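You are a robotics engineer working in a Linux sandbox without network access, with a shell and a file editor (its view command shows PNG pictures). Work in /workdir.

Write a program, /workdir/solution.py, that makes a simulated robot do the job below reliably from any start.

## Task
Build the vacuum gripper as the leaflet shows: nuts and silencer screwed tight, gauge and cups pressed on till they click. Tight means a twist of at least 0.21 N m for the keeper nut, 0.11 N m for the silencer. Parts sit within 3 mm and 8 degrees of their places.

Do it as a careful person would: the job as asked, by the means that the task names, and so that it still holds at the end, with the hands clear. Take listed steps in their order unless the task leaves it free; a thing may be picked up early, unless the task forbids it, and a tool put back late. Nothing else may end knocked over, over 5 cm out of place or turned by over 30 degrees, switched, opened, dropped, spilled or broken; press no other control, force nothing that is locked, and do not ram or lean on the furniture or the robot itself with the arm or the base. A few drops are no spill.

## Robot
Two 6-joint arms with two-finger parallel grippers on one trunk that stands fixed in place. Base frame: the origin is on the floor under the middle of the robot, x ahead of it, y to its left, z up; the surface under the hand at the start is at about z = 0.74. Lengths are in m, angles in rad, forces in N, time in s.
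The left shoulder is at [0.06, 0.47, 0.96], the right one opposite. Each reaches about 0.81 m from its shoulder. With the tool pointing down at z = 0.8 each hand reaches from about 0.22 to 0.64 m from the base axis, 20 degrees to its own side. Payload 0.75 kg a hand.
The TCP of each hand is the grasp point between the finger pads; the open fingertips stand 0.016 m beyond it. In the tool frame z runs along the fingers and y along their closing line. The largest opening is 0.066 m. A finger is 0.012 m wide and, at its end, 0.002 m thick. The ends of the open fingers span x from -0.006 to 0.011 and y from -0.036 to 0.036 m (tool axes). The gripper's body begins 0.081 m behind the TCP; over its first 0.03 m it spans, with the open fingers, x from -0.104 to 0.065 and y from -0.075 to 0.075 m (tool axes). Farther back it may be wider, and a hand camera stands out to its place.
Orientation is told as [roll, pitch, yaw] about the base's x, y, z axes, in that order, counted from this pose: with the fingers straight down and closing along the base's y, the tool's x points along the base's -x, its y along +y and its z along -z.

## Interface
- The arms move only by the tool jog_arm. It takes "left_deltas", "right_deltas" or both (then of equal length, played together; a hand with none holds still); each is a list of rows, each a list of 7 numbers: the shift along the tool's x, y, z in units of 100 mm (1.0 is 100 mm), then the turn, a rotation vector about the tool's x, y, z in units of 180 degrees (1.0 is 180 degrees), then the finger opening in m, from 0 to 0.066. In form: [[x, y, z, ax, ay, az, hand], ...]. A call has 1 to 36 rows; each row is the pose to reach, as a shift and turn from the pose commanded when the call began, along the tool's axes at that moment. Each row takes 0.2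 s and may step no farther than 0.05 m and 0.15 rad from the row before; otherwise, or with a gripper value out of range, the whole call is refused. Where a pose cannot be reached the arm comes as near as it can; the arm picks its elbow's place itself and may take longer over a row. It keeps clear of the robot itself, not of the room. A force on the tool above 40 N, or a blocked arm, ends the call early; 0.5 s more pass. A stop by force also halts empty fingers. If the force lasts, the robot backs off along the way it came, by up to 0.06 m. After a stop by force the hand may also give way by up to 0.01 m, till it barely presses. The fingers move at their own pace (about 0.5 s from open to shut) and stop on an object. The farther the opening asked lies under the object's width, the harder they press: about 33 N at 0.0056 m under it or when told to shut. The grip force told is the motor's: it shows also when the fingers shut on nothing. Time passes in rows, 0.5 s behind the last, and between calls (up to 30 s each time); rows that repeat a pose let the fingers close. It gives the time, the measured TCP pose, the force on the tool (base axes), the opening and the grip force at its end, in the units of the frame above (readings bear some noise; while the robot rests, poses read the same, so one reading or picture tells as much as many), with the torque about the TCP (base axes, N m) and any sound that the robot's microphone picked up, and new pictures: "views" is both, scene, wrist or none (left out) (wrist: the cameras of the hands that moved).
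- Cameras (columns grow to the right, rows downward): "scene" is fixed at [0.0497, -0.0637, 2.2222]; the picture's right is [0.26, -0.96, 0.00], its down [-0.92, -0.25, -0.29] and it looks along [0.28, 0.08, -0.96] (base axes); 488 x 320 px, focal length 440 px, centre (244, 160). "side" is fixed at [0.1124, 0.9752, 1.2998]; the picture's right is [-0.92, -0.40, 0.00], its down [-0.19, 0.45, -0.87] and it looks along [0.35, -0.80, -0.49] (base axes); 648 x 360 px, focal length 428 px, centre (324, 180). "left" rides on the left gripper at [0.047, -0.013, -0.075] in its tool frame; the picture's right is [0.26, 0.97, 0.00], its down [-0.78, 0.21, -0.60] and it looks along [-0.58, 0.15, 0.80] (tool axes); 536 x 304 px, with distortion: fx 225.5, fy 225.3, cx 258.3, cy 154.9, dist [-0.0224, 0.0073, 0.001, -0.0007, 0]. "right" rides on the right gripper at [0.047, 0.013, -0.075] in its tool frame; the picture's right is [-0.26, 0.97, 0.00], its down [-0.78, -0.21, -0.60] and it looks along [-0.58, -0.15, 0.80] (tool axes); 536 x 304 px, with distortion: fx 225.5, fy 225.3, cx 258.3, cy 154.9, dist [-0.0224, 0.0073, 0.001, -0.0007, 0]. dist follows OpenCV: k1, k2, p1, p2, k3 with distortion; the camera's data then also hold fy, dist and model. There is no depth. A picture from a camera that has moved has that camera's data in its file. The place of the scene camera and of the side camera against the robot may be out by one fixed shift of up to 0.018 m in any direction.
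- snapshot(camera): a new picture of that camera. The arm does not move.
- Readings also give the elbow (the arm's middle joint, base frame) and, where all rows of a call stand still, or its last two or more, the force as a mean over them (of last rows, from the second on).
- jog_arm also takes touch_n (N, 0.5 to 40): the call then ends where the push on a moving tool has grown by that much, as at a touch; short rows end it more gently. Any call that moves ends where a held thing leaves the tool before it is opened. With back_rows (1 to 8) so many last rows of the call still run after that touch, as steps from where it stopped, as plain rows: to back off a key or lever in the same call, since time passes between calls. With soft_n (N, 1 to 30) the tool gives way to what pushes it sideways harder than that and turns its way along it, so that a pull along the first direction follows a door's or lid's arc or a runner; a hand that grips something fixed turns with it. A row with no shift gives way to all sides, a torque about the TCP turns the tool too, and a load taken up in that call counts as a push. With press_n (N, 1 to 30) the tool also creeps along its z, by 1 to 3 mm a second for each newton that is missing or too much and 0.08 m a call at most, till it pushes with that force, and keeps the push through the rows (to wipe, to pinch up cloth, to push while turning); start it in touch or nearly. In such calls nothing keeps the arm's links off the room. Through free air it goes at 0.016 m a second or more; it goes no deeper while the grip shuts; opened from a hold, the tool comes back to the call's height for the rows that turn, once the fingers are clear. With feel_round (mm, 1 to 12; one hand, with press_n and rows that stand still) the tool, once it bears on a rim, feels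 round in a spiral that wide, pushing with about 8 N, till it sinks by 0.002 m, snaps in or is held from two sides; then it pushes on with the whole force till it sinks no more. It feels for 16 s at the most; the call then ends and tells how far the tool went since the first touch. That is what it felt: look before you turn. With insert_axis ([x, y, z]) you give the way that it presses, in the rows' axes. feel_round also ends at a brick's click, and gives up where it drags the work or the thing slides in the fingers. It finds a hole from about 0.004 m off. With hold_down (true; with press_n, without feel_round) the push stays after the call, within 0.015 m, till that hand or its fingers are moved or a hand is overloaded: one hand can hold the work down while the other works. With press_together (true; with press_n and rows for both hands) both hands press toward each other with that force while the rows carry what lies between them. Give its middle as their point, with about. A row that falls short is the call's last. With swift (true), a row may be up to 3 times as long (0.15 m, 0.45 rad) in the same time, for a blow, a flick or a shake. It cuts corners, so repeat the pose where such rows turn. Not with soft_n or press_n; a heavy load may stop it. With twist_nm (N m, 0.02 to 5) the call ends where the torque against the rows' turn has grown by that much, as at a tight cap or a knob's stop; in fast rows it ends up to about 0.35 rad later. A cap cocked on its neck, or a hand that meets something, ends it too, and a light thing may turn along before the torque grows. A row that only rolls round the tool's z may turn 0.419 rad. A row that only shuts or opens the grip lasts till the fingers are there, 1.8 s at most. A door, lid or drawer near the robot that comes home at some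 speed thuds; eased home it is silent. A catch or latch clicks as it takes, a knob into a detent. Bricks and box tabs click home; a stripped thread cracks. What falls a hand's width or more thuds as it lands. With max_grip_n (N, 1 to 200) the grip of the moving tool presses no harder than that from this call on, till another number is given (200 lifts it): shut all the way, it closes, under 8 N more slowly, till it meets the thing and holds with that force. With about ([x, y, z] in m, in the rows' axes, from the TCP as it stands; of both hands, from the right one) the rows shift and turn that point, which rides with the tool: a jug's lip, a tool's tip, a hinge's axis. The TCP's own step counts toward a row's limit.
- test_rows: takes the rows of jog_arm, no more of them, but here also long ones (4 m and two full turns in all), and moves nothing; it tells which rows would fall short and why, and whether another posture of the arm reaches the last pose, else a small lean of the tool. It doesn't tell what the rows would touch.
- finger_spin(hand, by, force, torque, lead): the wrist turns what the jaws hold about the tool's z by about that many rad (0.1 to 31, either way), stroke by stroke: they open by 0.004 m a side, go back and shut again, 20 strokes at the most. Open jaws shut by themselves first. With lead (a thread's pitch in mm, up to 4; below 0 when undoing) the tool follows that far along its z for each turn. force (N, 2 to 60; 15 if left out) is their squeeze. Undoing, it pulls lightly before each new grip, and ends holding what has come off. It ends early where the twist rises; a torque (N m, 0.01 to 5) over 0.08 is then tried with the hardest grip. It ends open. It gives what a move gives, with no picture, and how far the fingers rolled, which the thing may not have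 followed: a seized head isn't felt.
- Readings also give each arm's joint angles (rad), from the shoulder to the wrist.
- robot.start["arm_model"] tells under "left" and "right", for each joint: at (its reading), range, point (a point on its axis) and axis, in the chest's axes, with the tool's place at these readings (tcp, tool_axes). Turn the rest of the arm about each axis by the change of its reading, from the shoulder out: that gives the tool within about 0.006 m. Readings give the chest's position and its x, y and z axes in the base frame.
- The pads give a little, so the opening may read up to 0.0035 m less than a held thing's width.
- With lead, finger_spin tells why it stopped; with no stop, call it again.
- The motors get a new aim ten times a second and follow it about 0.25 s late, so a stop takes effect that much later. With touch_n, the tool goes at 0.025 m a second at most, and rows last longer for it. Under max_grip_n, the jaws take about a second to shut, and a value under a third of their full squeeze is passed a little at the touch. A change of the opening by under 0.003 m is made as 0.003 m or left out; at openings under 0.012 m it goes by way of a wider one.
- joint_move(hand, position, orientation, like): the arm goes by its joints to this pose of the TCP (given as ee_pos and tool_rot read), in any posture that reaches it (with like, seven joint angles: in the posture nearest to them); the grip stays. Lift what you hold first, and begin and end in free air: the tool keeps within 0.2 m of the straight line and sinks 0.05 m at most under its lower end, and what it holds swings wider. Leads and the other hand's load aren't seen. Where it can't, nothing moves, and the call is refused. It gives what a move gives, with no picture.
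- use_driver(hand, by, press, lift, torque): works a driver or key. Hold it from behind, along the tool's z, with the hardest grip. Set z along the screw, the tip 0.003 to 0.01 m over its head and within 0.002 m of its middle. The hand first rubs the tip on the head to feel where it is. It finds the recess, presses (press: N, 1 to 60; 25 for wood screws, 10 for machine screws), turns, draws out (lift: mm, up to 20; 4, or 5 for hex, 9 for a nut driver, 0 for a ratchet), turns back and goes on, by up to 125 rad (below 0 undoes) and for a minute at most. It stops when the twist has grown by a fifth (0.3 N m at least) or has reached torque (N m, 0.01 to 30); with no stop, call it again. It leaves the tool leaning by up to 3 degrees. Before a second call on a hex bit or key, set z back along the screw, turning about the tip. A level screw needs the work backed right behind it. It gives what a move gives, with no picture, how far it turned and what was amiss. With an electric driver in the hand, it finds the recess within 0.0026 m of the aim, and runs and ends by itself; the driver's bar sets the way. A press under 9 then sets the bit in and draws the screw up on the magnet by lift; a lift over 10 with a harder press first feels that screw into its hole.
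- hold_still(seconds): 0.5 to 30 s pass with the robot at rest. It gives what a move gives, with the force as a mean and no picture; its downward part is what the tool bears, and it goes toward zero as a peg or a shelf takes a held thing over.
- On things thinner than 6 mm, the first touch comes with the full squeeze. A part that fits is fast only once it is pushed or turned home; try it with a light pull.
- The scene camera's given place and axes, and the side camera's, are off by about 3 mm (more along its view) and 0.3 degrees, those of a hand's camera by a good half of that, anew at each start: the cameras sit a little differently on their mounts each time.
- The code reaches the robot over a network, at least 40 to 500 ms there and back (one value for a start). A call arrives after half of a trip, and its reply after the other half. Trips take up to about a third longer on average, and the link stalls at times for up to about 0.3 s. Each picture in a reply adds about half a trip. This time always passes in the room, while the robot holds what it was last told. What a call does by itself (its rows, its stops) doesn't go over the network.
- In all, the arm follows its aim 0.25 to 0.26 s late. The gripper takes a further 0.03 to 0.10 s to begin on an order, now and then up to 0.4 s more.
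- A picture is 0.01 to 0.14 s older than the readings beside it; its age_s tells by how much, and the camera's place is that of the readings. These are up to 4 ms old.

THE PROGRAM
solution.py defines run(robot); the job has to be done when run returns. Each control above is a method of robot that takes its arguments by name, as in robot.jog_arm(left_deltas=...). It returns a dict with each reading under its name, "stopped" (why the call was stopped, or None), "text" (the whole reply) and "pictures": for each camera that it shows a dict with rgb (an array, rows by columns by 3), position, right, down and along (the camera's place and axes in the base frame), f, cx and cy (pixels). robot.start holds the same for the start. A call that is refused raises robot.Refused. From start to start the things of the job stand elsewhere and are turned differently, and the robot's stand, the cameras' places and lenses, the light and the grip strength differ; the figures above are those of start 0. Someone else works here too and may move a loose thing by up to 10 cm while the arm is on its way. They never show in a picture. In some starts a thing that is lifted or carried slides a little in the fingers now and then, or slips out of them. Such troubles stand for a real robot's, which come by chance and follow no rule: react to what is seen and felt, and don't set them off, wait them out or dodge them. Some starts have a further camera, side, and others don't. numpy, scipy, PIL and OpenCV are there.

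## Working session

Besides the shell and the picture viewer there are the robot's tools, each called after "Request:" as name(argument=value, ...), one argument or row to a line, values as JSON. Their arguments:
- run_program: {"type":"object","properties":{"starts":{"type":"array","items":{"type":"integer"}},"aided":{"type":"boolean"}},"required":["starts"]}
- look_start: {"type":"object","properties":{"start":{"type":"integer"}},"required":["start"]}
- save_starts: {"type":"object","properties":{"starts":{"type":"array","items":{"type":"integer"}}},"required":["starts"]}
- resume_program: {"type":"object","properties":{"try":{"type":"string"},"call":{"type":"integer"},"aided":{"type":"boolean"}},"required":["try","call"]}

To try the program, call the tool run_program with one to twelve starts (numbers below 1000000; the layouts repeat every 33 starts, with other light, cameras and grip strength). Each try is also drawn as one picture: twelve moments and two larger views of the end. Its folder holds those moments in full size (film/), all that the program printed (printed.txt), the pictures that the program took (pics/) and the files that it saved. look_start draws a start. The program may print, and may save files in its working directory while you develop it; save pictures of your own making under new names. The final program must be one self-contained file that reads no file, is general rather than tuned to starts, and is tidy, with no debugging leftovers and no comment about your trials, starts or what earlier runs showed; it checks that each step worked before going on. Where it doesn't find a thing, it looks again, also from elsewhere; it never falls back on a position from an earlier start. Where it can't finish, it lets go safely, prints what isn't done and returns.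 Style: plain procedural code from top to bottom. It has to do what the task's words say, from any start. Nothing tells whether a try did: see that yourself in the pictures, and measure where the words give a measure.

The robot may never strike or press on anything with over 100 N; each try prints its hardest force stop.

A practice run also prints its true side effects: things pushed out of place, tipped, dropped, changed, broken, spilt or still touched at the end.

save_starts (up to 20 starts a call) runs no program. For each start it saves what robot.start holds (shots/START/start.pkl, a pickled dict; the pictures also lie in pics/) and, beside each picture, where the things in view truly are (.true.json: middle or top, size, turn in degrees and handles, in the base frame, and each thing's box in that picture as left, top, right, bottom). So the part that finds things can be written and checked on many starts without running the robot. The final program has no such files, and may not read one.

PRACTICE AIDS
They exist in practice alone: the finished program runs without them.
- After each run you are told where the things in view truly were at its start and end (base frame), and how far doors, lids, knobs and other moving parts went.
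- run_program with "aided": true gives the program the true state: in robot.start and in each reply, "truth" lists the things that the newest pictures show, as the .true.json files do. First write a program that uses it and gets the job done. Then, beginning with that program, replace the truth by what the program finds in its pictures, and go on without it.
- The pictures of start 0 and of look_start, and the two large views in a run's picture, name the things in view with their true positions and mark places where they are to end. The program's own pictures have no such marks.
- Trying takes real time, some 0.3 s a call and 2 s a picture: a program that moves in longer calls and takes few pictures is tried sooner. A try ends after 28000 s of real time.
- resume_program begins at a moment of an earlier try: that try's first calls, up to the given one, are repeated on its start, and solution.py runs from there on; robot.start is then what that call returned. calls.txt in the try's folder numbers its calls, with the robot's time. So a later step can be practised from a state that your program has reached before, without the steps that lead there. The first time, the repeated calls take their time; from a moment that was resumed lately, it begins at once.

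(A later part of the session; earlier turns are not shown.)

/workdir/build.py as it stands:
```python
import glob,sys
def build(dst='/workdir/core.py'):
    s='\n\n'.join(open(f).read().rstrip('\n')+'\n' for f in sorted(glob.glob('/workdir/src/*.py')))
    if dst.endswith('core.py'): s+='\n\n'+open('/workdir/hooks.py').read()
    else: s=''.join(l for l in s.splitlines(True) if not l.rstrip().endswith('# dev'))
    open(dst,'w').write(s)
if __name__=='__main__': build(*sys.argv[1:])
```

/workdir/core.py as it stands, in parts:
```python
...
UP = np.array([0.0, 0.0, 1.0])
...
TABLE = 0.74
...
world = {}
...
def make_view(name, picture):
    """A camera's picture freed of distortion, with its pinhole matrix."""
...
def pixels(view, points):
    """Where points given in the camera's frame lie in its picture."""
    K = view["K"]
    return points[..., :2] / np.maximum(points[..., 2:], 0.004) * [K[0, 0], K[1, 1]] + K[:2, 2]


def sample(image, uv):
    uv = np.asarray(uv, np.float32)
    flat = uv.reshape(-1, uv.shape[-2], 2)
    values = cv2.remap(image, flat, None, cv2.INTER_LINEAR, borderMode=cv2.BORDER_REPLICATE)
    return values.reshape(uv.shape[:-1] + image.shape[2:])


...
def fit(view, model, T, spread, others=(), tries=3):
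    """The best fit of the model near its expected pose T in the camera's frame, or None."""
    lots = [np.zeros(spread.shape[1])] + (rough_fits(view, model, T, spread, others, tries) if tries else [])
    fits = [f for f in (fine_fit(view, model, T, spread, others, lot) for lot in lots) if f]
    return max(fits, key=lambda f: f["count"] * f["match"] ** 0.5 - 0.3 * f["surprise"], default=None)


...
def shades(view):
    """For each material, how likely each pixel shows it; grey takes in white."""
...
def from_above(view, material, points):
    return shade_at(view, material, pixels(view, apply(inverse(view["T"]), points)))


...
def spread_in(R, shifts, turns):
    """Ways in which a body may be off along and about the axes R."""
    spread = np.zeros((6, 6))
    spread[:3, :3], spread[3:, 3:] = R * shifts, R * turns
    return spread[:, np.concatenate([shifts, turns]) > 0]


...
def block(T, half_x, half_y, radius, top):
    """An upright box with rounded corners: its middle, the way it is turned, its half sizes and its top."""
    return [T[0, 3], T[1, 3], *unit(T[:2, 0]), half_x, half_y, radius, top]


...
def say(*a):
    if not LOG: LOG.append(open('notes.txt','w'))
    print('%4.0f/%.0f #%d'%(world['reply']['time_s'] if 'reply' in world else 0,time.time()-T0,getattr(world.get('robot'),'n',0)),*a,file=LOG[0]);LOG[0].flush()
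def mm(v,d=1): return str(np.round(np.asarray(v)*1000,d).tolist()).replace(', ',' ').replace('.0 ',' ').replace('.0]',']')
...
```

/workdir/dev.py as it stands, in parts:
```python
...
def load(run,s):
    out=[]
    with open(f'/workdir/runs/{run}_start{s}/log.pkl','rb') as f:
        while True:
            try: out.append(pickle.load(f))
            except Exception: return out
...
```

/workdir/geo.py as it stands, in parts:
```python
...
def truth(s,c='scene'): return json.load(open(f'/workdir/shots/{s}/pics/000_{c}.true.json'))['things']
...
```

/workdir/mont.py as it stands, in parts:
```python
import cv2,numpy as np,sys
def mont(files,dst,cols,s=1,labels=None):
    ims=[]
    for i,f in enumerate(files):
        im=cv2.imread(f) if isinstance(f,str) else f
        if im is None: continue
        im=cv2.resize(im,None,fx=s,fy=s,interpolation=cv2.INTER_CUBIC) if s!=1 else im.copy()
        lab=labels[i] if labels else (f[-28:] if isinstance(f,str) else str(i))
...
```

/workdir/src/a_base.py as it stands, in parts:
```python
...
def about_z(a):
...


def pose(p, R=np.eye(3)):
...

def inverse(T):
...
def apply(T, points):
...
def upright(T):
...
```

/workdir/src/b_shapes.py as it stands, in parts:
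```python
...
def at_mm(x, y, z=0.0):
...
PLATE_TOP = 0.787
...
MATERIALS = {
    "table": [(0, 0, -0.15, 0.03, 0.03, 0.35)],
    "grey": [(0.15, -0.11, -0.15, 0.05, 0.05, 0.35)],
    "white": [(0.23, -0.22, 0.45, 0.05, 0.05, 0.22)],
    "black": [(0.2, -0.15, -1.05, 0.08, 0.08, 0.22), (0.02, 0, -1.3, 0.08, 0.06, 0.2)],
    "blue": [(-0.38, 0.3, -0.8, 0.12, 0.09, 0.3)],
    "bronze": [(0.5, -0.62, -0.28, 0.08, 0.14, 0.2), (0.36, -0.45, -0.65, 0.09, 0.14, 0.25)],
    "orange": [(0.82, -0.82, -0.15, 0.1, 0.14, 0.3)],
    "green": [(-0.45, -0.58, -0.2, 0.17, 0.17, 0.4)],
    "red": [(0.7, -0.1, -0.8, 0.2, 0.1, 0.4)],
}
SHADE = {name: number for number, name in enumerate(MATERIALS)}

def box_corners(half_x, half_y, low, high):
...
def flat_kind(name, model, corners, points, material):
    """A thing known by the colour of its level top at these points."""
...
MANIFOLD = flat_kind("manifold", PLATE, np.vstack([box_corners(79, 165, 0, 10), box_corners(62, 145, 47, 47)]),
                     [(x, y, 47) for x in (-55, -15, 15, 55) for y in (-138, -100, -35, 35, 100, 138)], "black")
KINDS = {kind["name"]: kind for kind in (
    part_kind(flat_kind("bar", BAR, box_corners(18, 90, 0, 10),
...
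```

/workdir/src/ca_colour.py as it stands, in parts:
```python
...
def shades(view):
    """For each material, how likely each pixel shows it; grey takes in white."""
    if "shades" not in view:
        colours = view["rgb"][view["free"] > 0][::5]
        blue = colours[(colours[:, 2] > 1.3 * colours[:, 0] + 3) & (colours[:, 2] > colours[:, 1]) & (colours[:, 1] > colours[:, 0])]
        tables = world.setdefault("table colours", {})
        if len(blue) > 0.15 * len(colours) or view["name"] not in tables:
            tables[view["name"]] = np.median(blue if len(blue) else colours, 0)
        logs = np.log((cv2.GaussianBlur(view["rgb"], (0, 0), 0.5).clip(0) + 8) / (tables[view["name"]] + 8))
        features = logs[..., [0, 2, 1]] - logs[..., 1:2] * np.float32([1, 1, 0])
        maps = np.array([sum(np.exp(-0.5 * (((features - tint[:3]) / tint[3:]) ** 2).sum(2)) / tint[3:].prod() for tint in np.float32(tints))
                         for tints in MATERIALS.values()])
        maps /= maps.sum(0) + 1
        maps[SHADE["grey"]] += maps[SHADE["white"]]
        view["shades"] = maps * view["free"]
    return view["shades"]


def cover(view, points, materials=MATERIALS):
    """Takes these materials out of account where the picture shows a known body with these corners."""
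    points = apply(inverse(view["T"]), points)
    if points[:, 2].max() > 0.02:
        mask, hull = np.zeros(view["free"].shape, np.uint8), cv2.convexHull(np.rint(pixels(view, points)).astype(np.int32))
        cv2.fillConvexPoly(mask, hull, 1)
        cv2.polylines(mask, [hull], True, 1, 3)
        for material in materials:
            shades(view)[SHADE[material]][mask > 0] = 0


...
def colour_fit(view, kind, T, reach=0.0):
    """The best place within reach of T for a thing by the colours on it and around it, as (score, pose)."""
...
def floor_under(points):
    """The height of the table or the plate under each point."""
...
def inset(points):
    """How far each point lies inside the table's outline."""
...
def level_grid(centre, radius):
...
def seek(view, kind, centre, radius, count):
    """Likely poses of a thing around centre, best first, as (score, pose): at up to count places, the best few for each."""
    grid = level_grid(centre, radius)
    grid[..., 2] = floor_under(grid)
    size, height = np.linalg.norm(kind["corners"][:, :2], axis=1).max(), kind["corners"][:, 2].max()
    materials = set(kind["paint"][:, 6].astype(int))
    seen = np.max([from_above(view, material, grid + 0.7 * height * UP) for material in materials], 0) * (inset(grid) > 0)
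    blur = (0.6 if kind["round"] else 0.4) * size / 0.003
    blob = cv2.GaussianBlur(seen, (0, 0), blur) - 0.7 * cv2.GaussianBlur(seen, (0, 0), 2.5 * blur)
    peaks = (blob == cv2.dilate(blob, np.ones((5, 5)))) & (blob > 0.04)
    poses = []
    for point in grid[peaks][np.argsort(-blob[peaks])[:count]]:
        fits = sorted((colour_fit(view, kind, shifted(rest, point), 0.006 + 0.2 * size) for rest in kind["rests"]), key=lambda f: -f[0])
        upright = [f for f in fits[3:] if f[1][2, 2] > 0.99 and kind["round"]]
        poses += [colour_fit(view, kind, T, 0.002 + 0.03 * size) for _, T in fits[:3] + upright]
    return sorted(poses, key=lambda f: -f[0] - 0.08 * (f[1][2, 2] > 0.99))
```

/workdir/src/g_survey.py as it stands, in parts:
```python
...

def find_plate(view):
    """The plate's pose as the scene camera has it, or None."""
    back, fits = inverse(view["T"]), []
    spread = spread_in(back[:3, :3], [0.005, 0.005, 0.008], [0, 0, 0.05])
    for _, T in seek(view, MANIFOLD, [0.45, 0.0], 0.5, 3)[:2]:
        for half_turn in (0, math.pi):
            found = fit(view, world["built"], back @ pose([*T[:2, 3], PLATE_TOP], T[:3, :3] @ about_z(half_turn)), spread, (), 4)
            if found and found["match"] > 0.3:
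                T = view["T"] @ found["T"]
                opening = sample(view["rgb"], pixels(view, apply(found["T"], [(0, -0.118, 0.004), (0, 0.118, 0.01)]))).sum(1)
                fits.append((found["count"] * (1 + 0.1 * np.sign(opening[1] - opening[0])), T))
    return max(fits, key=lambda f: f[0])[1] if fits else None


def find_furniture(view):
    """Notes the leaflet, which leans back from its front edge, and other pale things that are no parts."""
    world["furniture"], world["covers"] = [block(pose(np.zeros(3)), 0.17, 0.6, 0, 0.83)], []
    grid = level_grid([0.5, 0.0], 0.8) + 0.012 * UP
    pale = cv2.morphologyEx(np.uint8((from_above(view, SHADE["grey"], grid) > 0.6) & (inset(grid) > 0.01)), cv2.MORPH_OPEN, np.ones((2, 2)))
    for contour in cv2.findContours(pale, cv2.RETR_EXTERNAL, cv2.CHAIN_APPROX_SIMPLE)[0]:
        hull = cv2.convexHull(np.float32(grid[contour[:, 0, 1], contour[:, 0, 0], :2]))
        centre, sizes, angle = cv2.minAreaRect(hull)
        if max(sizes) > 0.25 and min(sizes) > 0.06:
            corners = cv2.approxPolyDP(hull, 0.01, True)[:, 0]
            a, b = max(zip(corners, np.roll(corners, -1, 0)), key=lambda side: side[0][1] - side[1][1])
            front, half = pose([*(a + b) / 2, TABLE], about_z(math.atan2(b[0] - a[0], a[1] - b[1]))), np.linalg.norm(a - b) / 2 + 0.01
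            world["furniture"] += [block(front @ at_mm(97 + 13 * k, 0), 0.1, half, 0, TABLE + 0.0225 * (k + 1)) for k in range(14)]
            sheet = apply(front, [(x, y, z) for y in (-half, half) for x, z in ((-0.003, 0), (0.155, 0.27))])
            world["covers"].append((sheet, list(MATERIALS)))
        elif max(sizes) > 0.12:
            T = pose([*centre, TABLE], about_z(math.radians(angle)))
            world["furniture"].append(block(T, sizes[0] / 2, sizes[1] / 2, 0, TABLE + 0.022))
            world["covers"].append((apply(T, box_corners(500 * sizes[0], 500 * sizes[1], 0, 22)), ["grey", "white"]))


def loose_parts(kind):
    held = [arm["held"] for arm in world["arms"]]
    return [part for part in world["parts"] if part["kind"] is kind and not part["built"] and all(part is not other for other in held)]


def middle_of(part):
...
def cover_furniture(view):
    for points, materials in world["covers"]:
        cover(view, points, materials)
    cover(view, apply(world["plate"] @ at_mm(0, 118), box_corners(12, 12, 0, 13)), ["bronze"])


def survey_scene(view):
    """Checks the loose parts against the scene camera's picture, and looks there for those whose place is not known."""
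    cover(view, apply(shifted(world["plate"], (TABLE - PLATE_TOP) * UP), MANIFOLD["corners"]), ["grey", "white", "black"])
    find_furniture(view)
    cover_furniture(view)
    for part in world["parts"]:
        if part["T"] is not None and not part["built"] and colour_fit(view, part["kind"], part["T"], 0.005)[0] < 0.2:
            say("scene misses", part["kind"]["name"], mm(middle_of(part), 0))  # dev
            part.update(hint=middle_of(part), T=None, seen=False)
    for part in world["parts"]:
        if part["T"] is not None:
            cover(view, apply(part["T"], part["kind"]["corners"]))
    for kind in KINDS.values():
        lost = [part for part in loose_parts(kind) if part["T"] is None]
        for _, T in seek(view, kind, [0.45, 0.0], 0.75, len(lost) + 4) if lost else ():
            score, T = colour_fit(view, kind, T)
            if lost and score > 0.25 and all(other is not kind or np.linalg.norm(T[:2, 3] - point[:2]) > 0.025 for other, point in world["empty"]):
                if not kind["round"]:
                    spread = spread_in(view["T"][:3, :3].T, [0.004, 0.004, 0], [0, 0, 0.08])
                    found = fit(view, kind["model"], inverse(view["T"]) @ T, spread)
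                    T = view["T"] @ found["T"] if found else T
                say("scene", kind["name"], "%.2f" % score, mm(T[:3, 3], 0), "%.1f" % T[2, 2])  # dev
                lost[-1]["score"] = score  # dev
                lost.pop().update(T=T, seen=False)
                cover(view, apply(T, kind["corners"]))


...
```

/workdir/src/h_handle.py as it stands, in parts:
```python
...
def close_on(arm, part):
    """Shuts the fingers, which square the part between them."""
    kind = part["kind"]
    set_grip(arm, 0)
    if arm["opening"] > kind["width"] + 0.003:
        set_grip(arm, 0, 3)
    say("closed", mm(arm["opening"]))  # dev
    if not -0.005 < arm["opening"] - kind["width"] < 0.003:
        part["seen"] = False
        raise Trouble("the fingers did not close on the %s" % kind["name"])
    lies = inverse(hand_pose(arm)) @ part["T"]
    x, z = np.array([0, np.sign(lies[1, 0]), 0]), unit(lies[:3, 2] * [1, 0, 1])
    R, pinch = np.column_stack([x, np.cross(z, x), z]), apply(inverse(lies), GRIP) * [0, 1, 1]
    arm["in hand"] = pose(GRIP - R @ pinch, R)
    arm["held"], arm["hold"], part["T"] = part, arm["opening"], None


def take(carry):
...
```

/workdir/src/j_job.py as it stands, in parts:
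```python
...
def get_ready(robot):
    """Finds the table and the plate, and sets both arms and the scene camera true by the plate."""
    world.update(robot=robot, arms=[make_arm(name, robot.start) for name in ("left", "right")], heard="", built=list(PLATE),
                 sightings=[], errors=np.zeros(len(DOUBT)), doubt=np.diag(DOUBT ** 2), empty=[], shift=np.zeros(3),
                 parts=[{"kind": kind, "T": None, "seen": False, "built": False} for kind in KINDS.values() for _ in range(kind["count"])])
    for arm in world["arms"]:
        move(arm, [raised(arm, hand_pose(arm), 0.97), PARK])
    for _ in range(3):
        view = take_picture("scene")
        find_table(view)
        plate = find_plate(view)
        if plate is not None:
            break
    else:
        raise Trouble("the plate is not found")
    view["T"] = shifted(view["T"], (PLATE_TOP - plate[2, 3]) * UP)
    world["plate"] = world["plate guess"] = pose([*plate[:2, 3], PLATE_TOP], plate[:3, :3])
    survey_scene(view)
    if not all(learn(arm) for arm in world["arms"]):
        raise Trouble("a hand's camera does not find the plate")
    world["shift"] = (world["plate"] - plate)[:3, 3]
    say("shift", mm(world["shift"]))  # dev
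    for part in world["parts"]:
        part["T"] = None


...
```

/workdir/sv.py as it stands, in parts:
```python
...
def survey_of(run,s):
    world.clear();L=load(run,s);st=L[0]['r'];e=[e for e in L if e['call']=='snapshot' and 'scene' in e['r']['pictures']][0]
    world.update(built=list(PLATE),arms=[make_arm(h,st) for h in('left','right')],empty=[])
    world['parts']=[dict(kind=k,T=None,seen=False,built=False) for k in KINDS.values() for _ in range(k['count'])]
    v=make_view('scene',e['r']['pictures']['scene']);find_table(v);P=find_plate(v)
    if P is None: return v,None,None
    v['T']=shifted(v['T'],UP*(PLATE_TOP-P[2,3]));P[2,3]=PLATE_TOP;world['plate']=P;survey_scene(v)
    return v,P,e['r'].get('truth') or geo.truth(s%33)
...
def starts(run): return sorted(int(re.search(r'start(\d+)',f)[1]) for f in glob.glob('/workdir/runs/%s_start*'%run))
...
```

View /workdir/v/a.png

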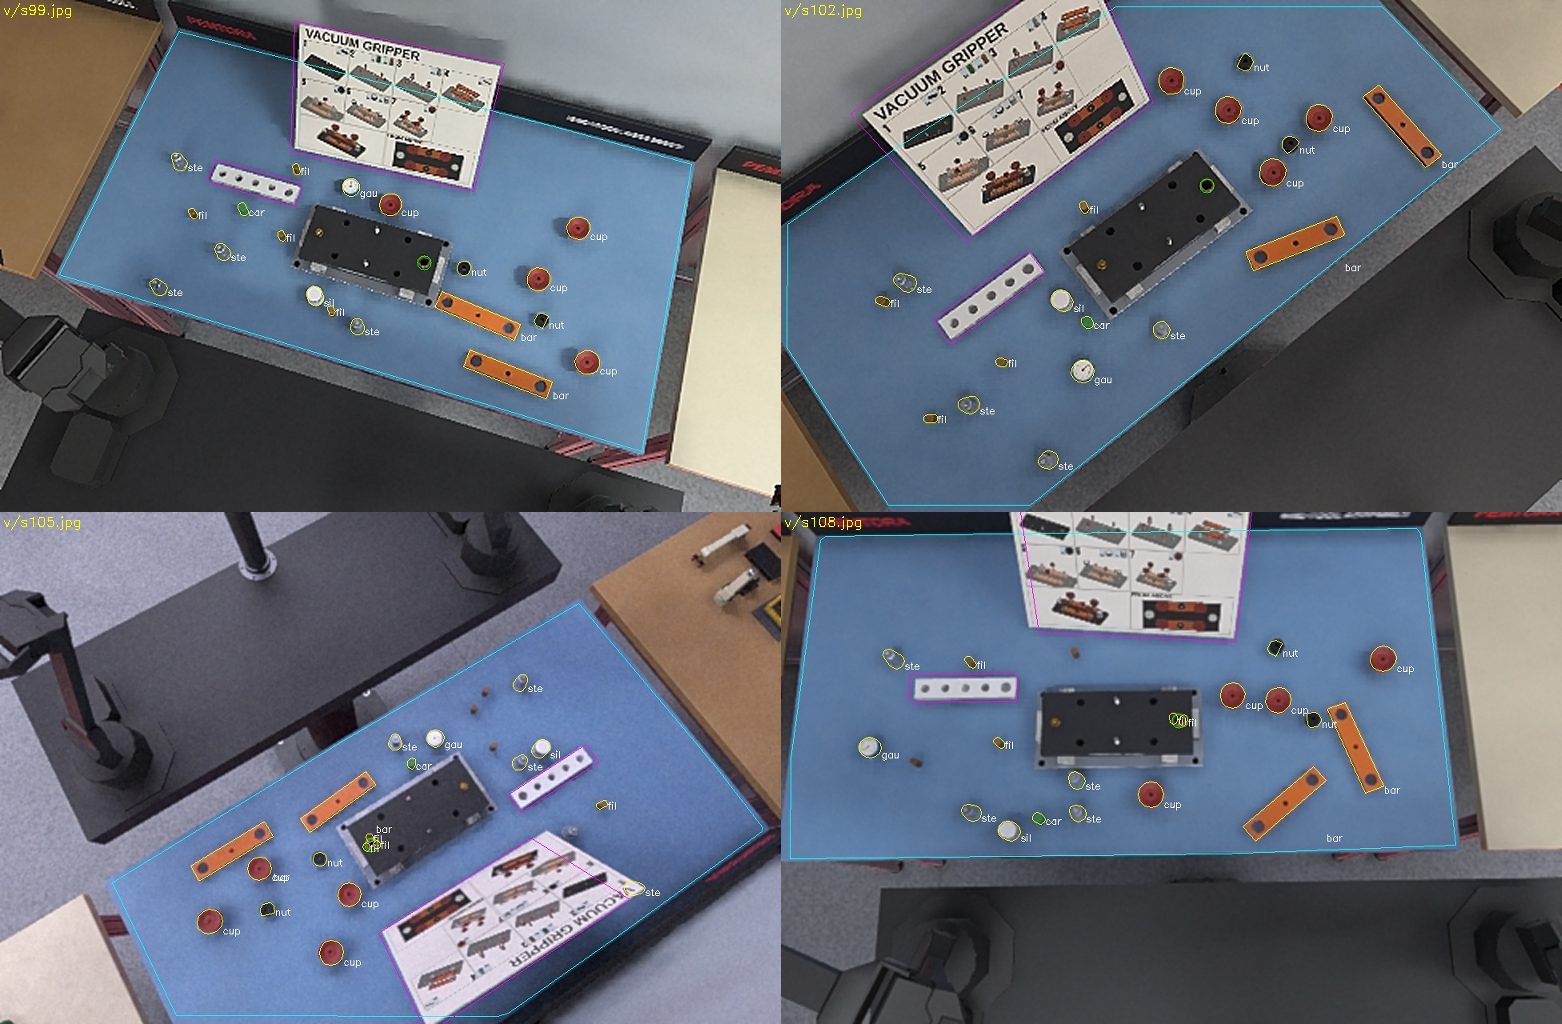

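```bash
cd /workdir; python - <<'E'
from sv import *
ims=[]
for s in (104,105,99):
    v,P,tr=survey_of('020',s)
    xs=np.arange(0.8,0.25,-0.001);ys=np.arange(0.55,-0.55,-0.001);X,Y=np.meshgrid(xs,ys,indexing='ij');G=np.stack([X,Y,X*0+0.762],-1)
    if s==104: ims.append(sample(v['rgb'],pixels(v,apply(inverse(v['T']),G))).astype(np.uint8)[...,::-1])
for s in range(99,110):
    v,P,tr=survey_of('020',s);f=world['furniture'];print(s,'rail',mm(np.array(f[-1 if f[-1][-1]<0.77 else 1][:2])-P[:2,3],0),[mm(b[4:6],0) for b in f if abs(b[-1]-0.762)<1e-4],'leaf',[mm(c[0][[0,2]][:,:2]-P[:2,3],0) for c in world['covers'] if len(c[0])==4])
cv2.imwrite('v/a.png',ims[0])
E
```

```text
99 rail [86 307] ['[103 25]'] leaf ['[[217 -176] [192 261]]']
100 rail [87 307] ['[102 25]'] leaf ['[[165 -188] [215 245]]']
101 rail [73 307] ['[38 102]'] leaf ['[[220 -189] [188 251]]']
102 rail [86 307] ['[102 24]'] leaf ['[[209 -156] [202 284]]']
103 rail [88 309] ['[25 102]'] leaf ['[[204 -266] [179 165]]']
104 rail [87 307] ['[102 23]'] leaf ['[[202 -177] [196 257]]']
105 rail [88 309] ['[105 24]'] leaf ['[[160 -202] [169 190]]']
106 rail [88 308] ['[105 24]'] leaf ['[[177 -205] [233 229]]']
107 rail [87 308] ['[102 24]'] leaf ['[[167 -202] [217 187]]']
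108 rail [87 310] ['[103 25]'] leaf ['[[181 -238] [210 165]]']
109 rail [90 307] ['[103 24]'] leaf ['[[177 -295] [189 148]]']
```

View /workdir/v/a.png

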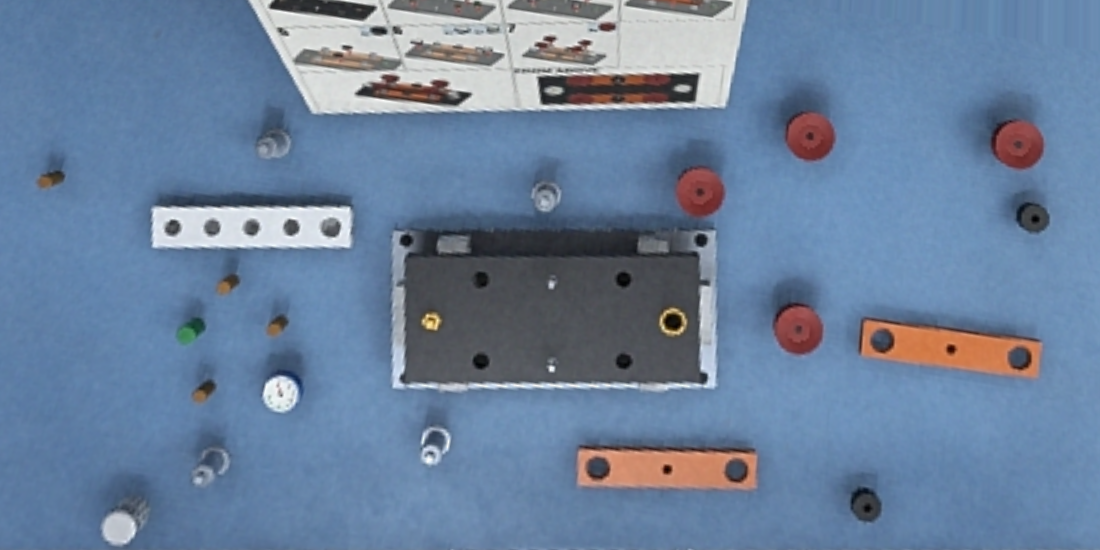

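```bash
cd /workdir; cat > col2.py <<'E'
from sv import *
import collections
D=collections.defaultdict(list)
def feats(v):
    shades(v);logs=np.log((cv2.GaussianBlur(v['rgb'],(0,0),0.5).clip(0)+8)/(world['table colours']['scene']+8));return logs[...,[0,2,1]]-logs[...,1:2]*np.float32([1,1,0])
P={'bar':[(0,y,10) for y in(-45,-35,-25,25,35,45)],'cup':[(16*math.cos(a),16*math.sin(a),34) for a in range(6)],'filter':[(0,0,27)],'cartridge':[(0,0,29)],'nut':[(9*math.cos(a),9*math.sin(a),21) for a in range(6)],'stem':[(0,0,36)]}
src=[(geo.load(s)['pictures']['scene'],s) for s in range(33)]+[([e for e in load('020',s) if e['call']=='snapshot'][0]['r']['pictures']['scene'],s) for s in starts('020')]
for pic,s in src:
    world.clear();v=make_view('scene',pic);F=feats(v);tr=[t for t in geo.truth(s%33) if t['tilt']<5 and (s>40 or 'box' in t)]
    def pts(t): return apply(pose([*t['centre'][:2],0.74],about_z(math.radians(t['yaw']-90))),np.array(P[NAMES[t['name']]])/1000)
    best=max(((x,y) for x in np.arange(-0.024,0.025,0.002) for y in np.arange(-0.024,0.025,0.002)),key=lambda d:sum(from_above(v,SHADE[{'filter':'bronze','cartridge':'green','cup':'red'}[NAMES[t['name']]]],pts(t)+[*d,0]).mean() for t in tr if NAMES[t['name']] in('filter','cartridge','cup')))
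    for t in tr:
        f=np.median(sample(F,pixels(v,apply(inverse(v['T']),pts(t)+[*best,0]))),0);n=NAMES[t['name']];m={'bar':'orange','cup':'red','filter':'bronze','cartridge':'green','nut':'black','stem':'grey'}[n]
        D[n].append((s,f,float(np.median(from_above(v,SHADE[m],pts(t)+[*best,0])))))
for n,L in D.items():
    A=np.array([l[1] for l in L]);print(n,len(L),'med',np.median(A,0).round(2),'low:',*['%d%s'%(s,mm(f/10,0)) for s,f,p in L if p<0.6 and (n=='nut' or not(f[2]<-0.8 and f[0]<0.33))])
E
python col2.py
```

```text
stem 169 med [ 0.18 -0.14  0.01] low: 18[5 -3 -16] 18[3 -2 -15] 18[3 -2 -17] 19[7 -3 -12]
bar 88 med [ 0.8  -0.73 -0.11] low: 2[46 -37 -52] 3[49 -35 -96] 6[65 -51 13] 11[31 -24 -75] 15[48 -42 -39] 16[68 -54 -55] 18[53 -50 -47] 19[52 -44 -60] 20[30 -22 -77] 26[66 -61 -58] 27[49 -40 -70] 28[67 -55 9] 31[59 -44 -35] 104[65 -48 5]
cartridge 36 med [-0.36 -0.54 -0.01] low:
cup 173 med [ 0.92 -0.22 -0.67] low:
nut 42 med [ 0.11 -0.07 -0.82] low: 5[12 -10 -41] 6[19 -16 -43] 8[11 -3 -133] 9[4 -3 -63] 10[8 -4 -54] 14[14 -7 -67] 15[14 -8 -58] 17[14 -2 -110] 18[10 -8 -58] 19[5 -2 -52] 20[7 -4 -44] 21[15 -11 -52] 22[12 -8 -57] 26[6 -4 -82] 28[13 -8 -75] 29[6 -4 -65] 31[11 -7 -65] 32[16 -11 -52] 103[5 -3 -76] 104[15 -10 -67] 105[10 -4 -60] 109[6 -4 -88]
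filter 79 med [ 0.44 -0.45 -0.26] low:
```

```bash
cd /workdir; cat > ed.py <<'E'
def sub(f,a,b,n=1):
    f='/workdir/src/'+f if '/' not in f else f
    s=open(f).read();assert s.count(a)>=1,(f,a);assert n==0 or s.count(a)==1,('many',f,a);open(f,'w').write(s.replace(a,b))
def swap(f,name,text):
    """replace a whole top-level function"""
    import re
    f='/workdir/src/'+f;s=open(f).read();m=re.search(r'^def %s\(.*?(?=\n\n\n|\Z)'%name,s,re.S|re.M);assert m,name
    open(f,'w').write((s[:m.start()]+text.strip('\n')+s[m.end():]).rstrip('\n').replace('\n\n\n\n\n\n','\n\n\n')+'\n')
E
python - <<'E'
from ed import *
sub('b_shapes.py','''"orange": [(0.82, -0.82, -0.15, 0.1, 0.14, 0.3)],''','''"orange": [(0.82, -0.82, -0.15, 0.1, 0.14, 0.3), (0.64, -0.5, 0.08, 0.08, 0.08, 0.15)],''')
sub('b_shapes.py','''(0.02, 0, -1.3, 0.08, 0.06, 0.2)],''','''(0.02, 0, -1.3, 0.08, 0.06, 0.2), (0.11, -0.075, -0.7, 0.05, 0.04, 0.17)],''')
sub('b_shapes.py','''"red": [(0.7, -0.1, -0.8, 0.2, 0.1, 0.4)],''','''"red": [(0.75, -0.14, -0.75, 0.22, 0.1, 0.4)],''')
sub('b_shapes.py','''KINDS = {kind''','''RAIL = flat_kind("rail", [], box_corners(20, 100, 0, 22), [(x, y, 22) for x in (-13, 13) for y in range(-95, 96, 19)], "grey")
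KINDS = {kind''')
sub('ca_colour.py','''        upright = [f for f in fits[3:] if f[1][2, 2] > 0.99 and kind["round"]]
        poses += [colour_fit(view, kind, T, 0.002 + 0.03 * size) for _, T in fits[:3] + upright]
    return sorted(poses, key=lambda f: -f[0] - 0.08 * (f[1][2, 2] > 0.99))''','''        standing = [f for f in fits[3:] if abs(f[1][2, 2]) > 0.99 and kind["round"]]
        poses += [colour_fit(view, kind, T, 0.002 + 0.03 * size) for _, T in fits[:3] + standing]
    return sorted(poses, key=lambda f: -f[0] - 0.2 * upright(f[1]))''')
swap('g_survey.py','find_plate','''
def find_plate(view):
    """The plate's pose as the scene camera has it, or None. Its ends are told apart by the brass: a nipple at one, a ring at the other."""
    back, fits = inverse(view["T"]), []
    spread = spread_in(back[:3, :3], [0.005, 0.005, 0.008], [0, 0, 0.05])
    circle = 0.0115 * np.array([about_z(a)[:, 0] for a in np.arange(12) * math.pi / 6])
    for _, T in seek(view, MANIFOLD, [0.45, 0.0], 0.5, 3)[:2]:
        for half_turn in (0, math.pi):
            found = fit(view, world["built"], back @ pose([*T[:2, 3], PLATE_TOP], T[:3, :3] @ about_z(half_turn)), spread, (), 4)
            if found and found["match"] > 0.3:
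                T = view["T"] @ found["T"]
                ends = [sample(view["rgb"], pixels(view, apply(found["T"], size * circle + [0, y, 0.006]))).mean(0) @ [1, 0, -1]
                        for y in (0.118, -0.118) for size in (0.25, 1)]
                right_way = T[:3, 0] @ world["plate"][:3, 0] if "plate" in world else np.dot(ends, [1, -1, -1, 1])
                fits.append((found["count"] * (1 + 0.3 * np.sign(right_way)), T))
    return max(fits, key=lambda f: f[0])[1] if fits else None
''')
swap('g_survey.py','find_furniture','''
def find_furniture(view):
    """Notes the robot's stand, the leaflet, which leans back from its front edge, and the rail."""
    world["furniture"], world["covers"] = [block(pose(np.zeros(3)), 0.17, 0.6, 0, 0.83)], []
    grid = level_grid([0.5, 0.0], 0.8) + 0.012 * UP
    pale = np.uint8((from_above(view, SHADE["grey"], grid) > 0.6) & (inset(grid) > 0.01))
    pale = cv2.morphologyEx(cv2.morphologyEx(pale, cv2.MORPH_OPEN, np.ones((2, 2))), cv2.MORPH_CLOSE, np.ones((5, 5)))
    cv2.drawContours(pale, cv2.findContours(pale, cv2.RETR_EXTERNAL, cv2.CHAIN_APPROX_SIMPLE)[0], -1, 1, cv2.FILLED)
    count, labels, stats, _ = cv2.connectedComponentsWithStats(cv2.morphologyEx(pale, cv2.MORPH_OPEN, np.ones((31, 21))))
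    if count > 1:
        sheet = grid[labels == 1 + np.argmax(stats[1:, cv2.CC_STAT_AREA])]
        corners = cv2.convexHull(np.float32(sheet[:, :2]))[:, 0]
        a, b = max(zip(corners, np.roll(corners, -1, 0)), key=lambda side: side[0][1] - side[1][1])
        front = pose([*a, TABLE], about_z(math.atan2(b[0] - a[0], a[1] - b[1])))
        x, y, _ = apply(inverse(front), sheet).T
        ends = y[x < 0.02].min(), y[x < 0.02].max()
        front, half = front @ pose([0, np.mean(ends), 0]), (ends[1] - ends[0]) / 2 + 0.012
        world["furniture"] += [block(front @ at_mm(94 + 13 * k, 0), 0.1, half, 0, TABLE + 0.0225 * (k + 1)) for k in range(14)]
        world["covers"].append((apply(front, [(x, y, z) for y in (-half, half) for x, z in ((-0.006, 0), (0.155, 0.27))]), list(MATERIALS)))
    cover_furniture(view)
    for score, T in seek(view, RAIL, [0.45, 0.0], 0.75, 3)[:1]:
        if score > 0.3:
            world["furniture"].append(block(T, 0.023, 0.103, 0, TABLE + 0.022))
            world["covers"].append((apply(T, RAIL["corners"] * [1.15, 1.03, 1]), ["grey", "white"]))
''')
sub('g_survey.py','''    cover(view, apply(world["plate"] @ at_mm(0, 118), box_corners(12, 12, 0, 13)), ["bronze"])''','''    for y in (118, -118):
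        cover(view, apply(world["plate"] @ at_mm(0, y), box_corners(13, 13, 0, 10)), ["bronze", "orange"])''')
E
python build.py; python sv.py 020; python mont.py v/a.png 3 0.55 v/s{100,101,103,104,105,106,107,108,109}.jpg
```

```text
99 2.4s [486 95] yaw 0.2 furn 16 err 3.8 low lying lost
100 2.7s [491 144] yaw -0.2 furn 16 err 3.1 low lying lost
101 2.2s [489 6] yaw -0.1 furn 16 err 4.4 low lying lost
102 1.9s [487 -1] yaw -0.1 furn 16 err 3.1 low lying lost
103 1.7s [486 7] yaw -0.2 furn 16 err 2.9 low lying lost
104 1.8s [566 -3] yaw -0.2 furn 16 err 4.6 low lying lost miss:stem(hid)
105 1.8s [482 -8] yaw 0.1 furn 16 err 2.5 low lying lost miss:filter(hid) miss:stem(hid)
106 2.0s [539 56] yaw 0.1 furn 16 err 4.6 low lying lost
107 1.8s [477 92] yaw 0.1 furn 16 err 2.6 low lying lost
108 1.8s [496 203] yaw -0.1 furn 16 err 3.1 low lying lost
109 1.8s [472 163] yaw 0.2 furn 16 err 3.7 low lying lost
```

View /workdir/v/a.png

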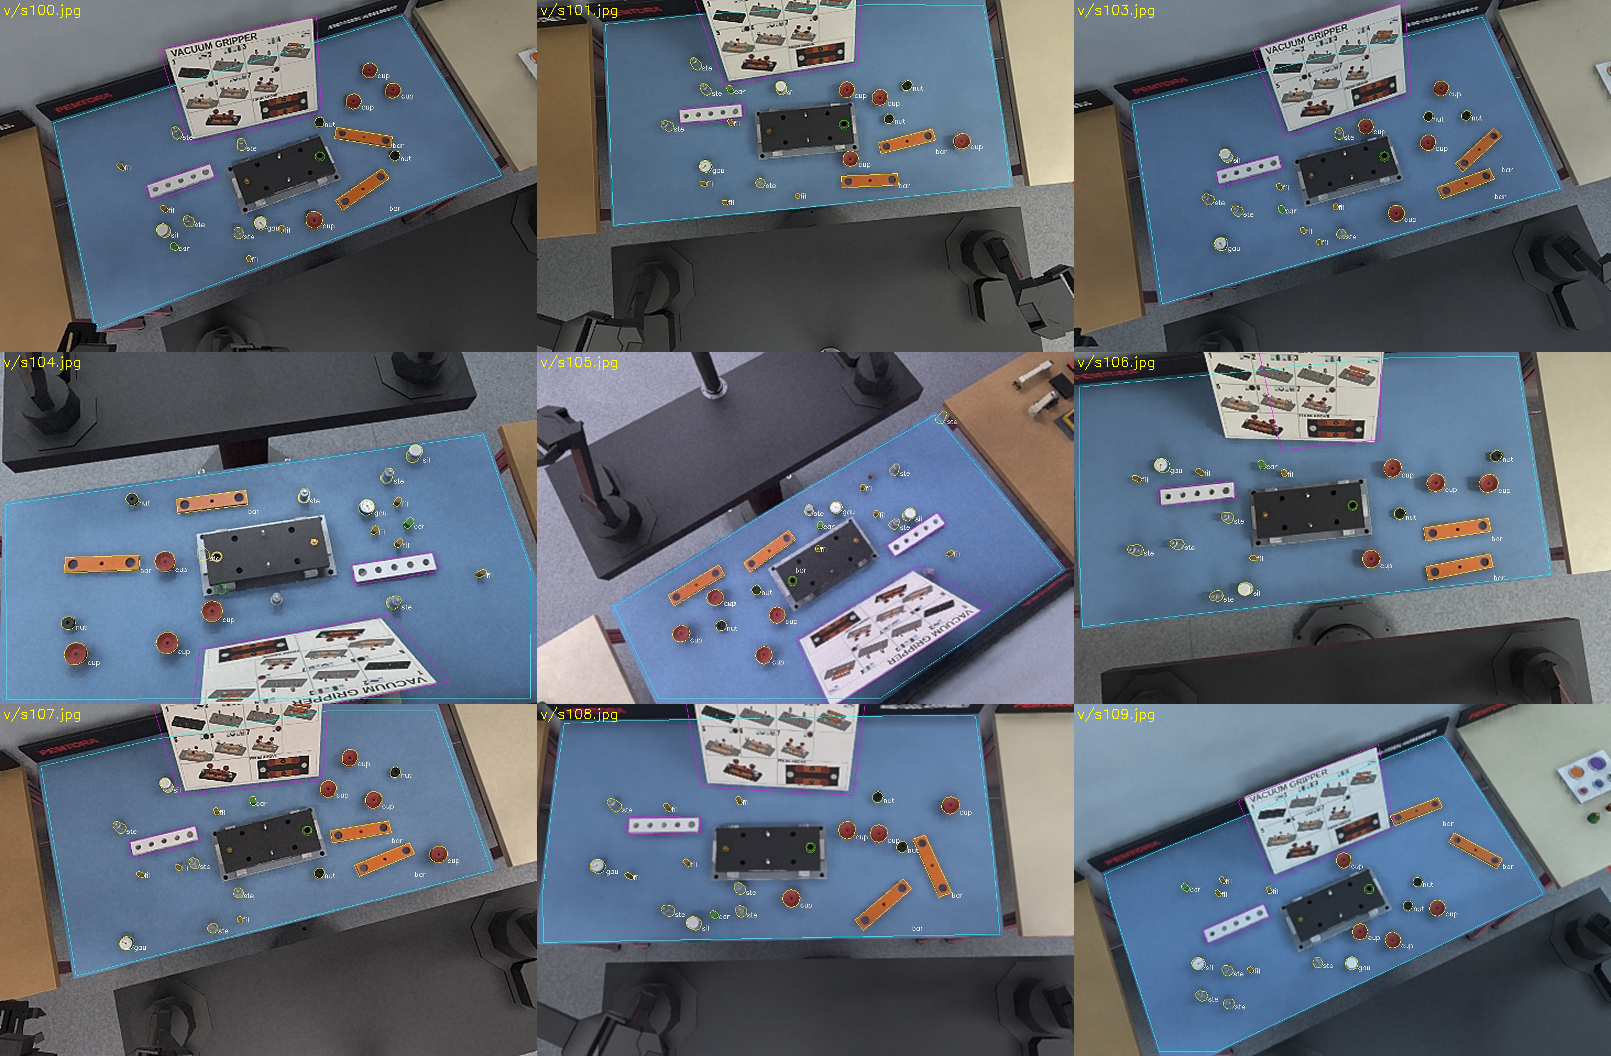

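```bash
cd /workdir; cat > sh.py <<'E'
from sv import *
PAL=np.array([(200,140,90),(150,150,150),(255,255,255),(0,0,0),(255,0,0),(0,130,170),(0,140,255),(0,200,0),(0,0,200)],np.float32)
def shade_im(v):
    S=shades(v).copy();S[1]-=S[2];rest=1-S.sum(0)
    return (np.einsum('kij,kc->ijc',S,PAL)+rest[...,None]*np.array([255,0,255])).clip(0,255).astype(np.uint8)
if __name__=='__main__':
    ims=[]
    for s in map(int,sys.argv[2:]):
        e=[e for e in load(sys.argv[1],s) if e['call']=='snapshot'][0];world.clear();v=make_view('scene',e['r']['pictures']['scene'])
        ims+=[v['rgb'].astype(np.uint8)[...,::-1],shade_im(v)]
    mont.mont(ims,'v/a.png',2,1.5)
E
python sh.py 020 104 105 106
```

```text
(no output)
```

View /workdir/v/a.png

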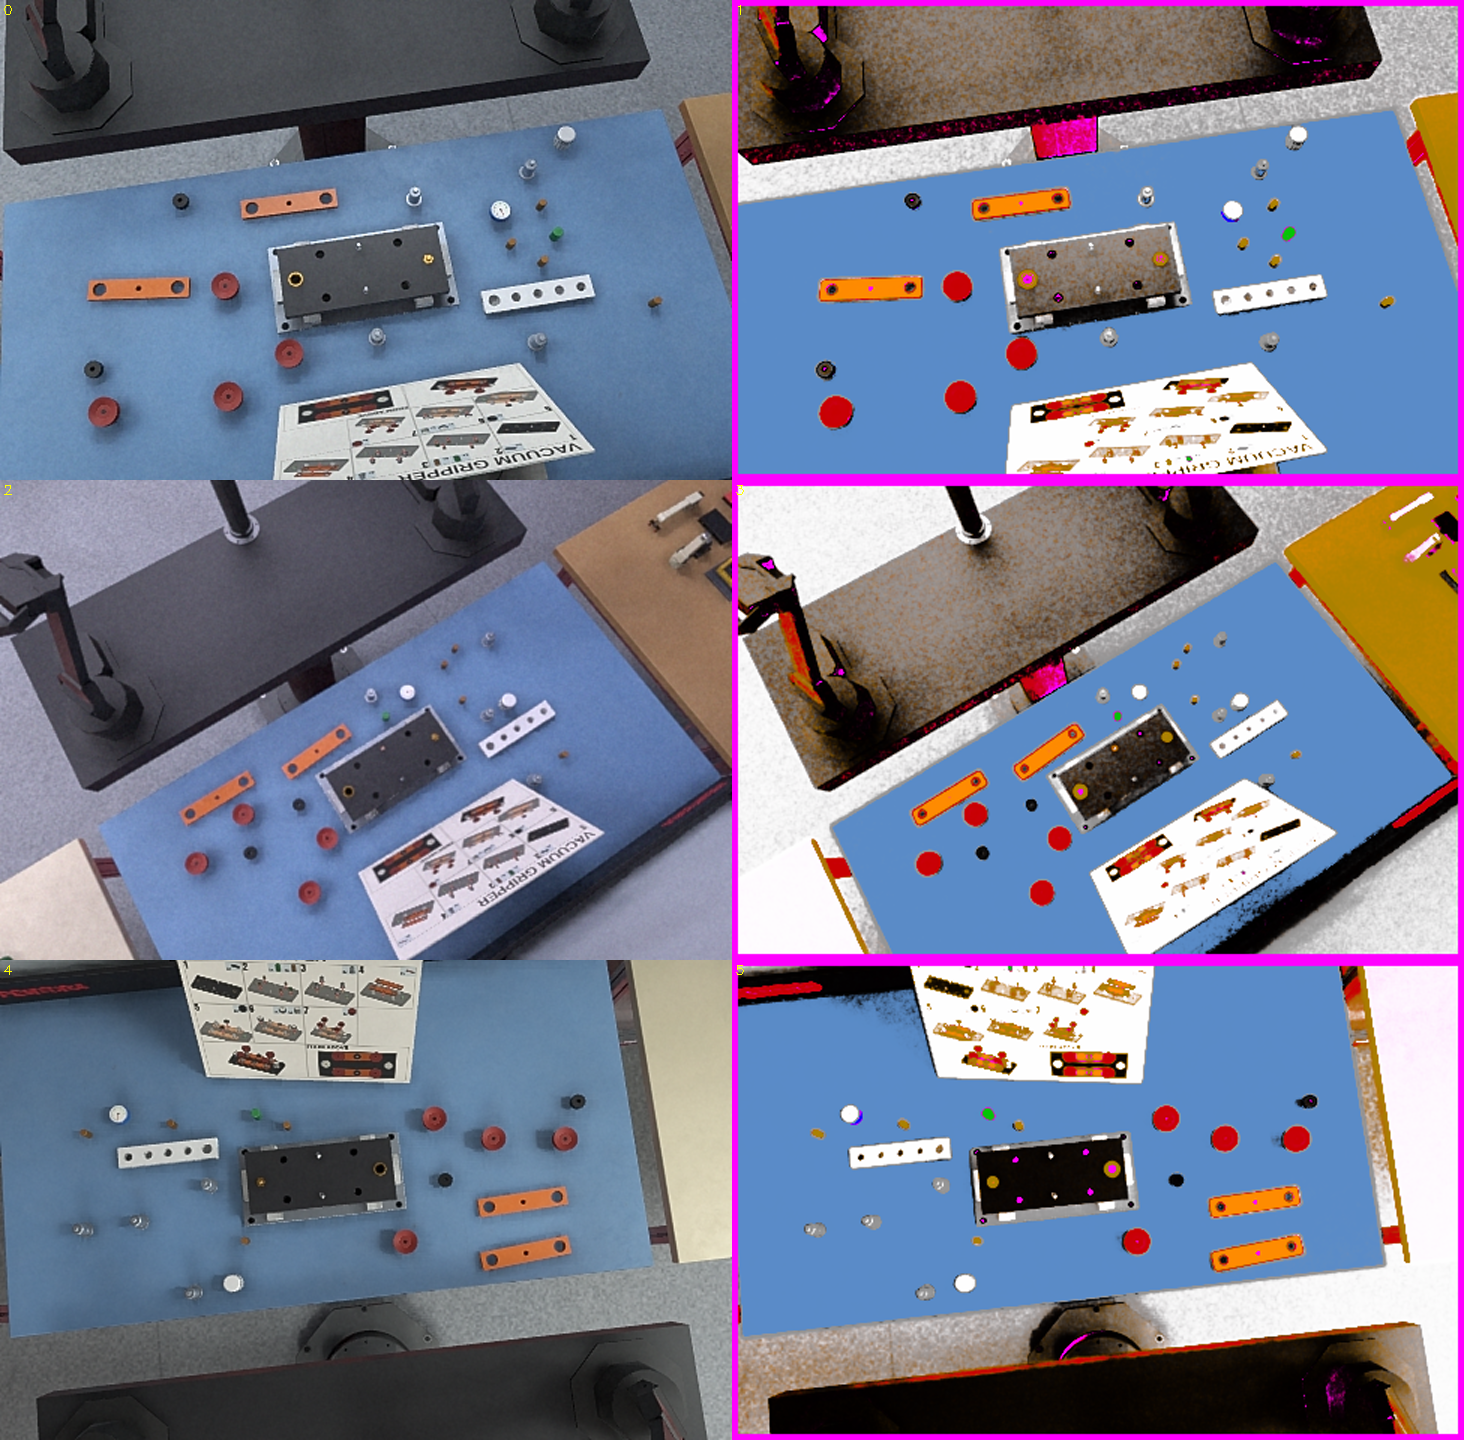

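```bash
cd /workdir; python - <<'E'
from ed import *
sub('b_shapes.py','''SHADE = {name: number for number, name in enumerate(MATERIALS)}''','''SHADE = {name: number for number, name in enumerate([*MATERIALS, "any"])}''')
sub('b_shapes.py','''[(x, y, 47) for x in (-55, -15, 15, 55) for y in (-138, -100, -35, 35, 100, 138)], "black")''','''[(x, y, 20) for x in (-70, -25, 25, 70) for y in (-155, -100, -35, 35, 100, 155)], "any")''')
sub('ca_colour.py','''grey takes in white."""''','''grey takes in white, and any is all but the table."""''')
sub('ca_colour.py','''        view["shades"] = maps * view["free"]''','''        view["shades"] = np.concatenate([maps, 1 - maps[:1]]) * view["free"]''')
sub('ca_colour.py','def cover(view, points, materials=MATERIALS):','def cover(view, points, materials=SHADE):')
sub('ca_colour.py','(inset(grid) > 0)','(inset(grid) > 0.008)')
sub('g_survey.py','''    pale = np.uint8((from_above(view, SHADE["grey"], grid) > 0.6) & (inset(grid) > 0.01))
    pale = cv2.morphologyEx(cv2.morphologyEx(pale, cv2.MORPH_OPEN, np.ones((2, 2))), cv2.MORPH_CLOSE, np.ones((5, 5)))
    cv2.drawContours(pale, cv2.findContours(pale, cv2.RETR_EXTERNAL, cv2.CHAIN_APPROX_SIMPLE)[0], -1, 1, cv2.FILLED)
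    count, labels, stats, _ = cv2.connectedComponentsWithStats(cv2.morphologyEx(pale, cv2.MORPH_OPEN, np.ones((31, 21))))
''','''    things = np.uint8((from_above(view, SHADE["any"], grid) > 0.6) & (inset(grid) > 0.01))
    things = cv2.morphologyEx(cv2.medianBlur(things, 5), cv2.MORPH_OPEN, np.ones((31, 21)))
    count, labels, stats, _ = cv2.connectedComponentsWithStats(things)
''')
sub('g_survey.py','''(ends[1] - ends[0]) / 2 + 0.012
        world["furniture"] += [block(front @ at_mm(94 + 13 * k, 0), 0.1, half, 0,''','''(ends[1] - ends[0]) / 2
        world["furniture"] += [block(front @ at_mm(96 + 13 * k, 0), 0.1, half + 0.006, 0,''')
sub('g_survey.py','((-0.006, 0), (0.155, 0.27))]), list(MATERIALS)))','((-0.002, 0), (0.155, 0.27))]), SHADE))')
sub('g_survey.py','''["grey", "white", "black"])
    find_furniture(view)''','''["grey", "white", "black", "any"])
    find_furniture(view)''')
sub('g_survey.py','''    """Checks the loose parts against the scene camera's picture, and looks there for those whose place is not known."""''','''    """Finds the loose parts in the scene camera's picture, but keeps what a hand's camera saw where the picture bears it out."""''')
sub('g_survey.py','''        if part["T"] is not None and not part["built"] and colour_fit(view, part["kind"], part["T"], 0.005)[0] < 0.2:
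            say("scene misses", part["kind"]["name"], mm(middle_of(part), 0))  # dev
''','''        if part["T"] is not None and not part["built"] and not (part["seen"] and colour_fit(view, part["kind"], part["T"], 0.005)[0] > 0.2):
''')
sub('g_survey.py','''            score, T = colour_fit(view, kind, T)
            if lost and score > 0.25 and all(other is not kind or np.linalg.norm(T[:2, 3] - point[:2]) > 0.025 for other, point in world["empty"]):
''','''            score, T = colour_fit(view, kind, T)
            tried = any(other is kind and np.linalg.norm(T[:2, 3] - point[:2]) < 0.025 for other, point in world["empty"])
            if lost and score > 0.25 and not tried and (kind in world["dropped"] or floor_under(T[:3, 3]) == TABLE):
''')
sub('g_survey.py','''                lost[-1]["score"] = score  # dev
                lost.pop().update(T=T, seen=False)
''','''                lost.sort(key=lambda part: -np.linalg.norm(part.get("hint", UP)[:2] - T[:2, 3]))
                lost[-1]["score"] = score  # dev
                lost.pop().update(T=T, seen=False)
''')
sub('g_survey.py','(kind in world["dropped"] or','(kind["name"] in world["handled"] or')
sub('h_handle.py','''    arm["held"], arm["hold"], part["T"] = part, arm["opening"], None
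''','''    arm["held"], arm["hold"], part["T"] = part, arm["opening"], None
    world["handled"].add(kind["name"])
''')
sub('j_job.py','empty=[], shift','empty=[], handled=set(), shift')
sub('j_job.py','''    for part in world["parts"]:
        part["T"] = None
''','')
sub('h_handle.py','-0.005 < arm["opening"] - kind["width"] < 0.003','-0.004 < arm["opening"] - kind["width"] < 0.002')
sub('h_handle.py','kind["width"] + 0.003:','kind["width"] + 0.001:')
sub('/workdir/sv.py',"empty=[])","empty=[],handled=set())")
E
python build.py; python sv.py 020; python mont.py v/a.png 3 0.55 v/s{100,101,103,104,105,106,107,108,109}.jpg
```

```text
99 2.7s [486 95] yaw 0.2 furn 16 err 3.5 low lying lost
100 2.8s [491 144] yaw -0.2 furn 16 err 3.4 low lying lost
101 2.8s [489 6] yaw -0.1 furn 16 err 4.3 low lying lost
102 3.0s [487 -1] yaw -0.1 furn 16 err 3.3 low lying lost
103 2.8s [485 8] yaw -0.3 furn 16 err 3.4 low lying lost
104 2.9s [487 -3] yaw 0.1 furn 16 err 3.7 low lying lost
105 2.8s [482 -8] yaw 0.1 furn 16 err 3.1 low lying lost
106 3.0s [539 56] yaw 0.1 furn 16 err 4.9 low lying lost
107 2.6s [476 92] yaw 0.0 furn 16 err 3.9 low lying lost
108 2.6s [496 203] yaw -0.1 furn 16 err 3.9 low lying lost
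109 2.5s [471 163] yaw -0.0 furn 16 err 3.8 low lying lost
```

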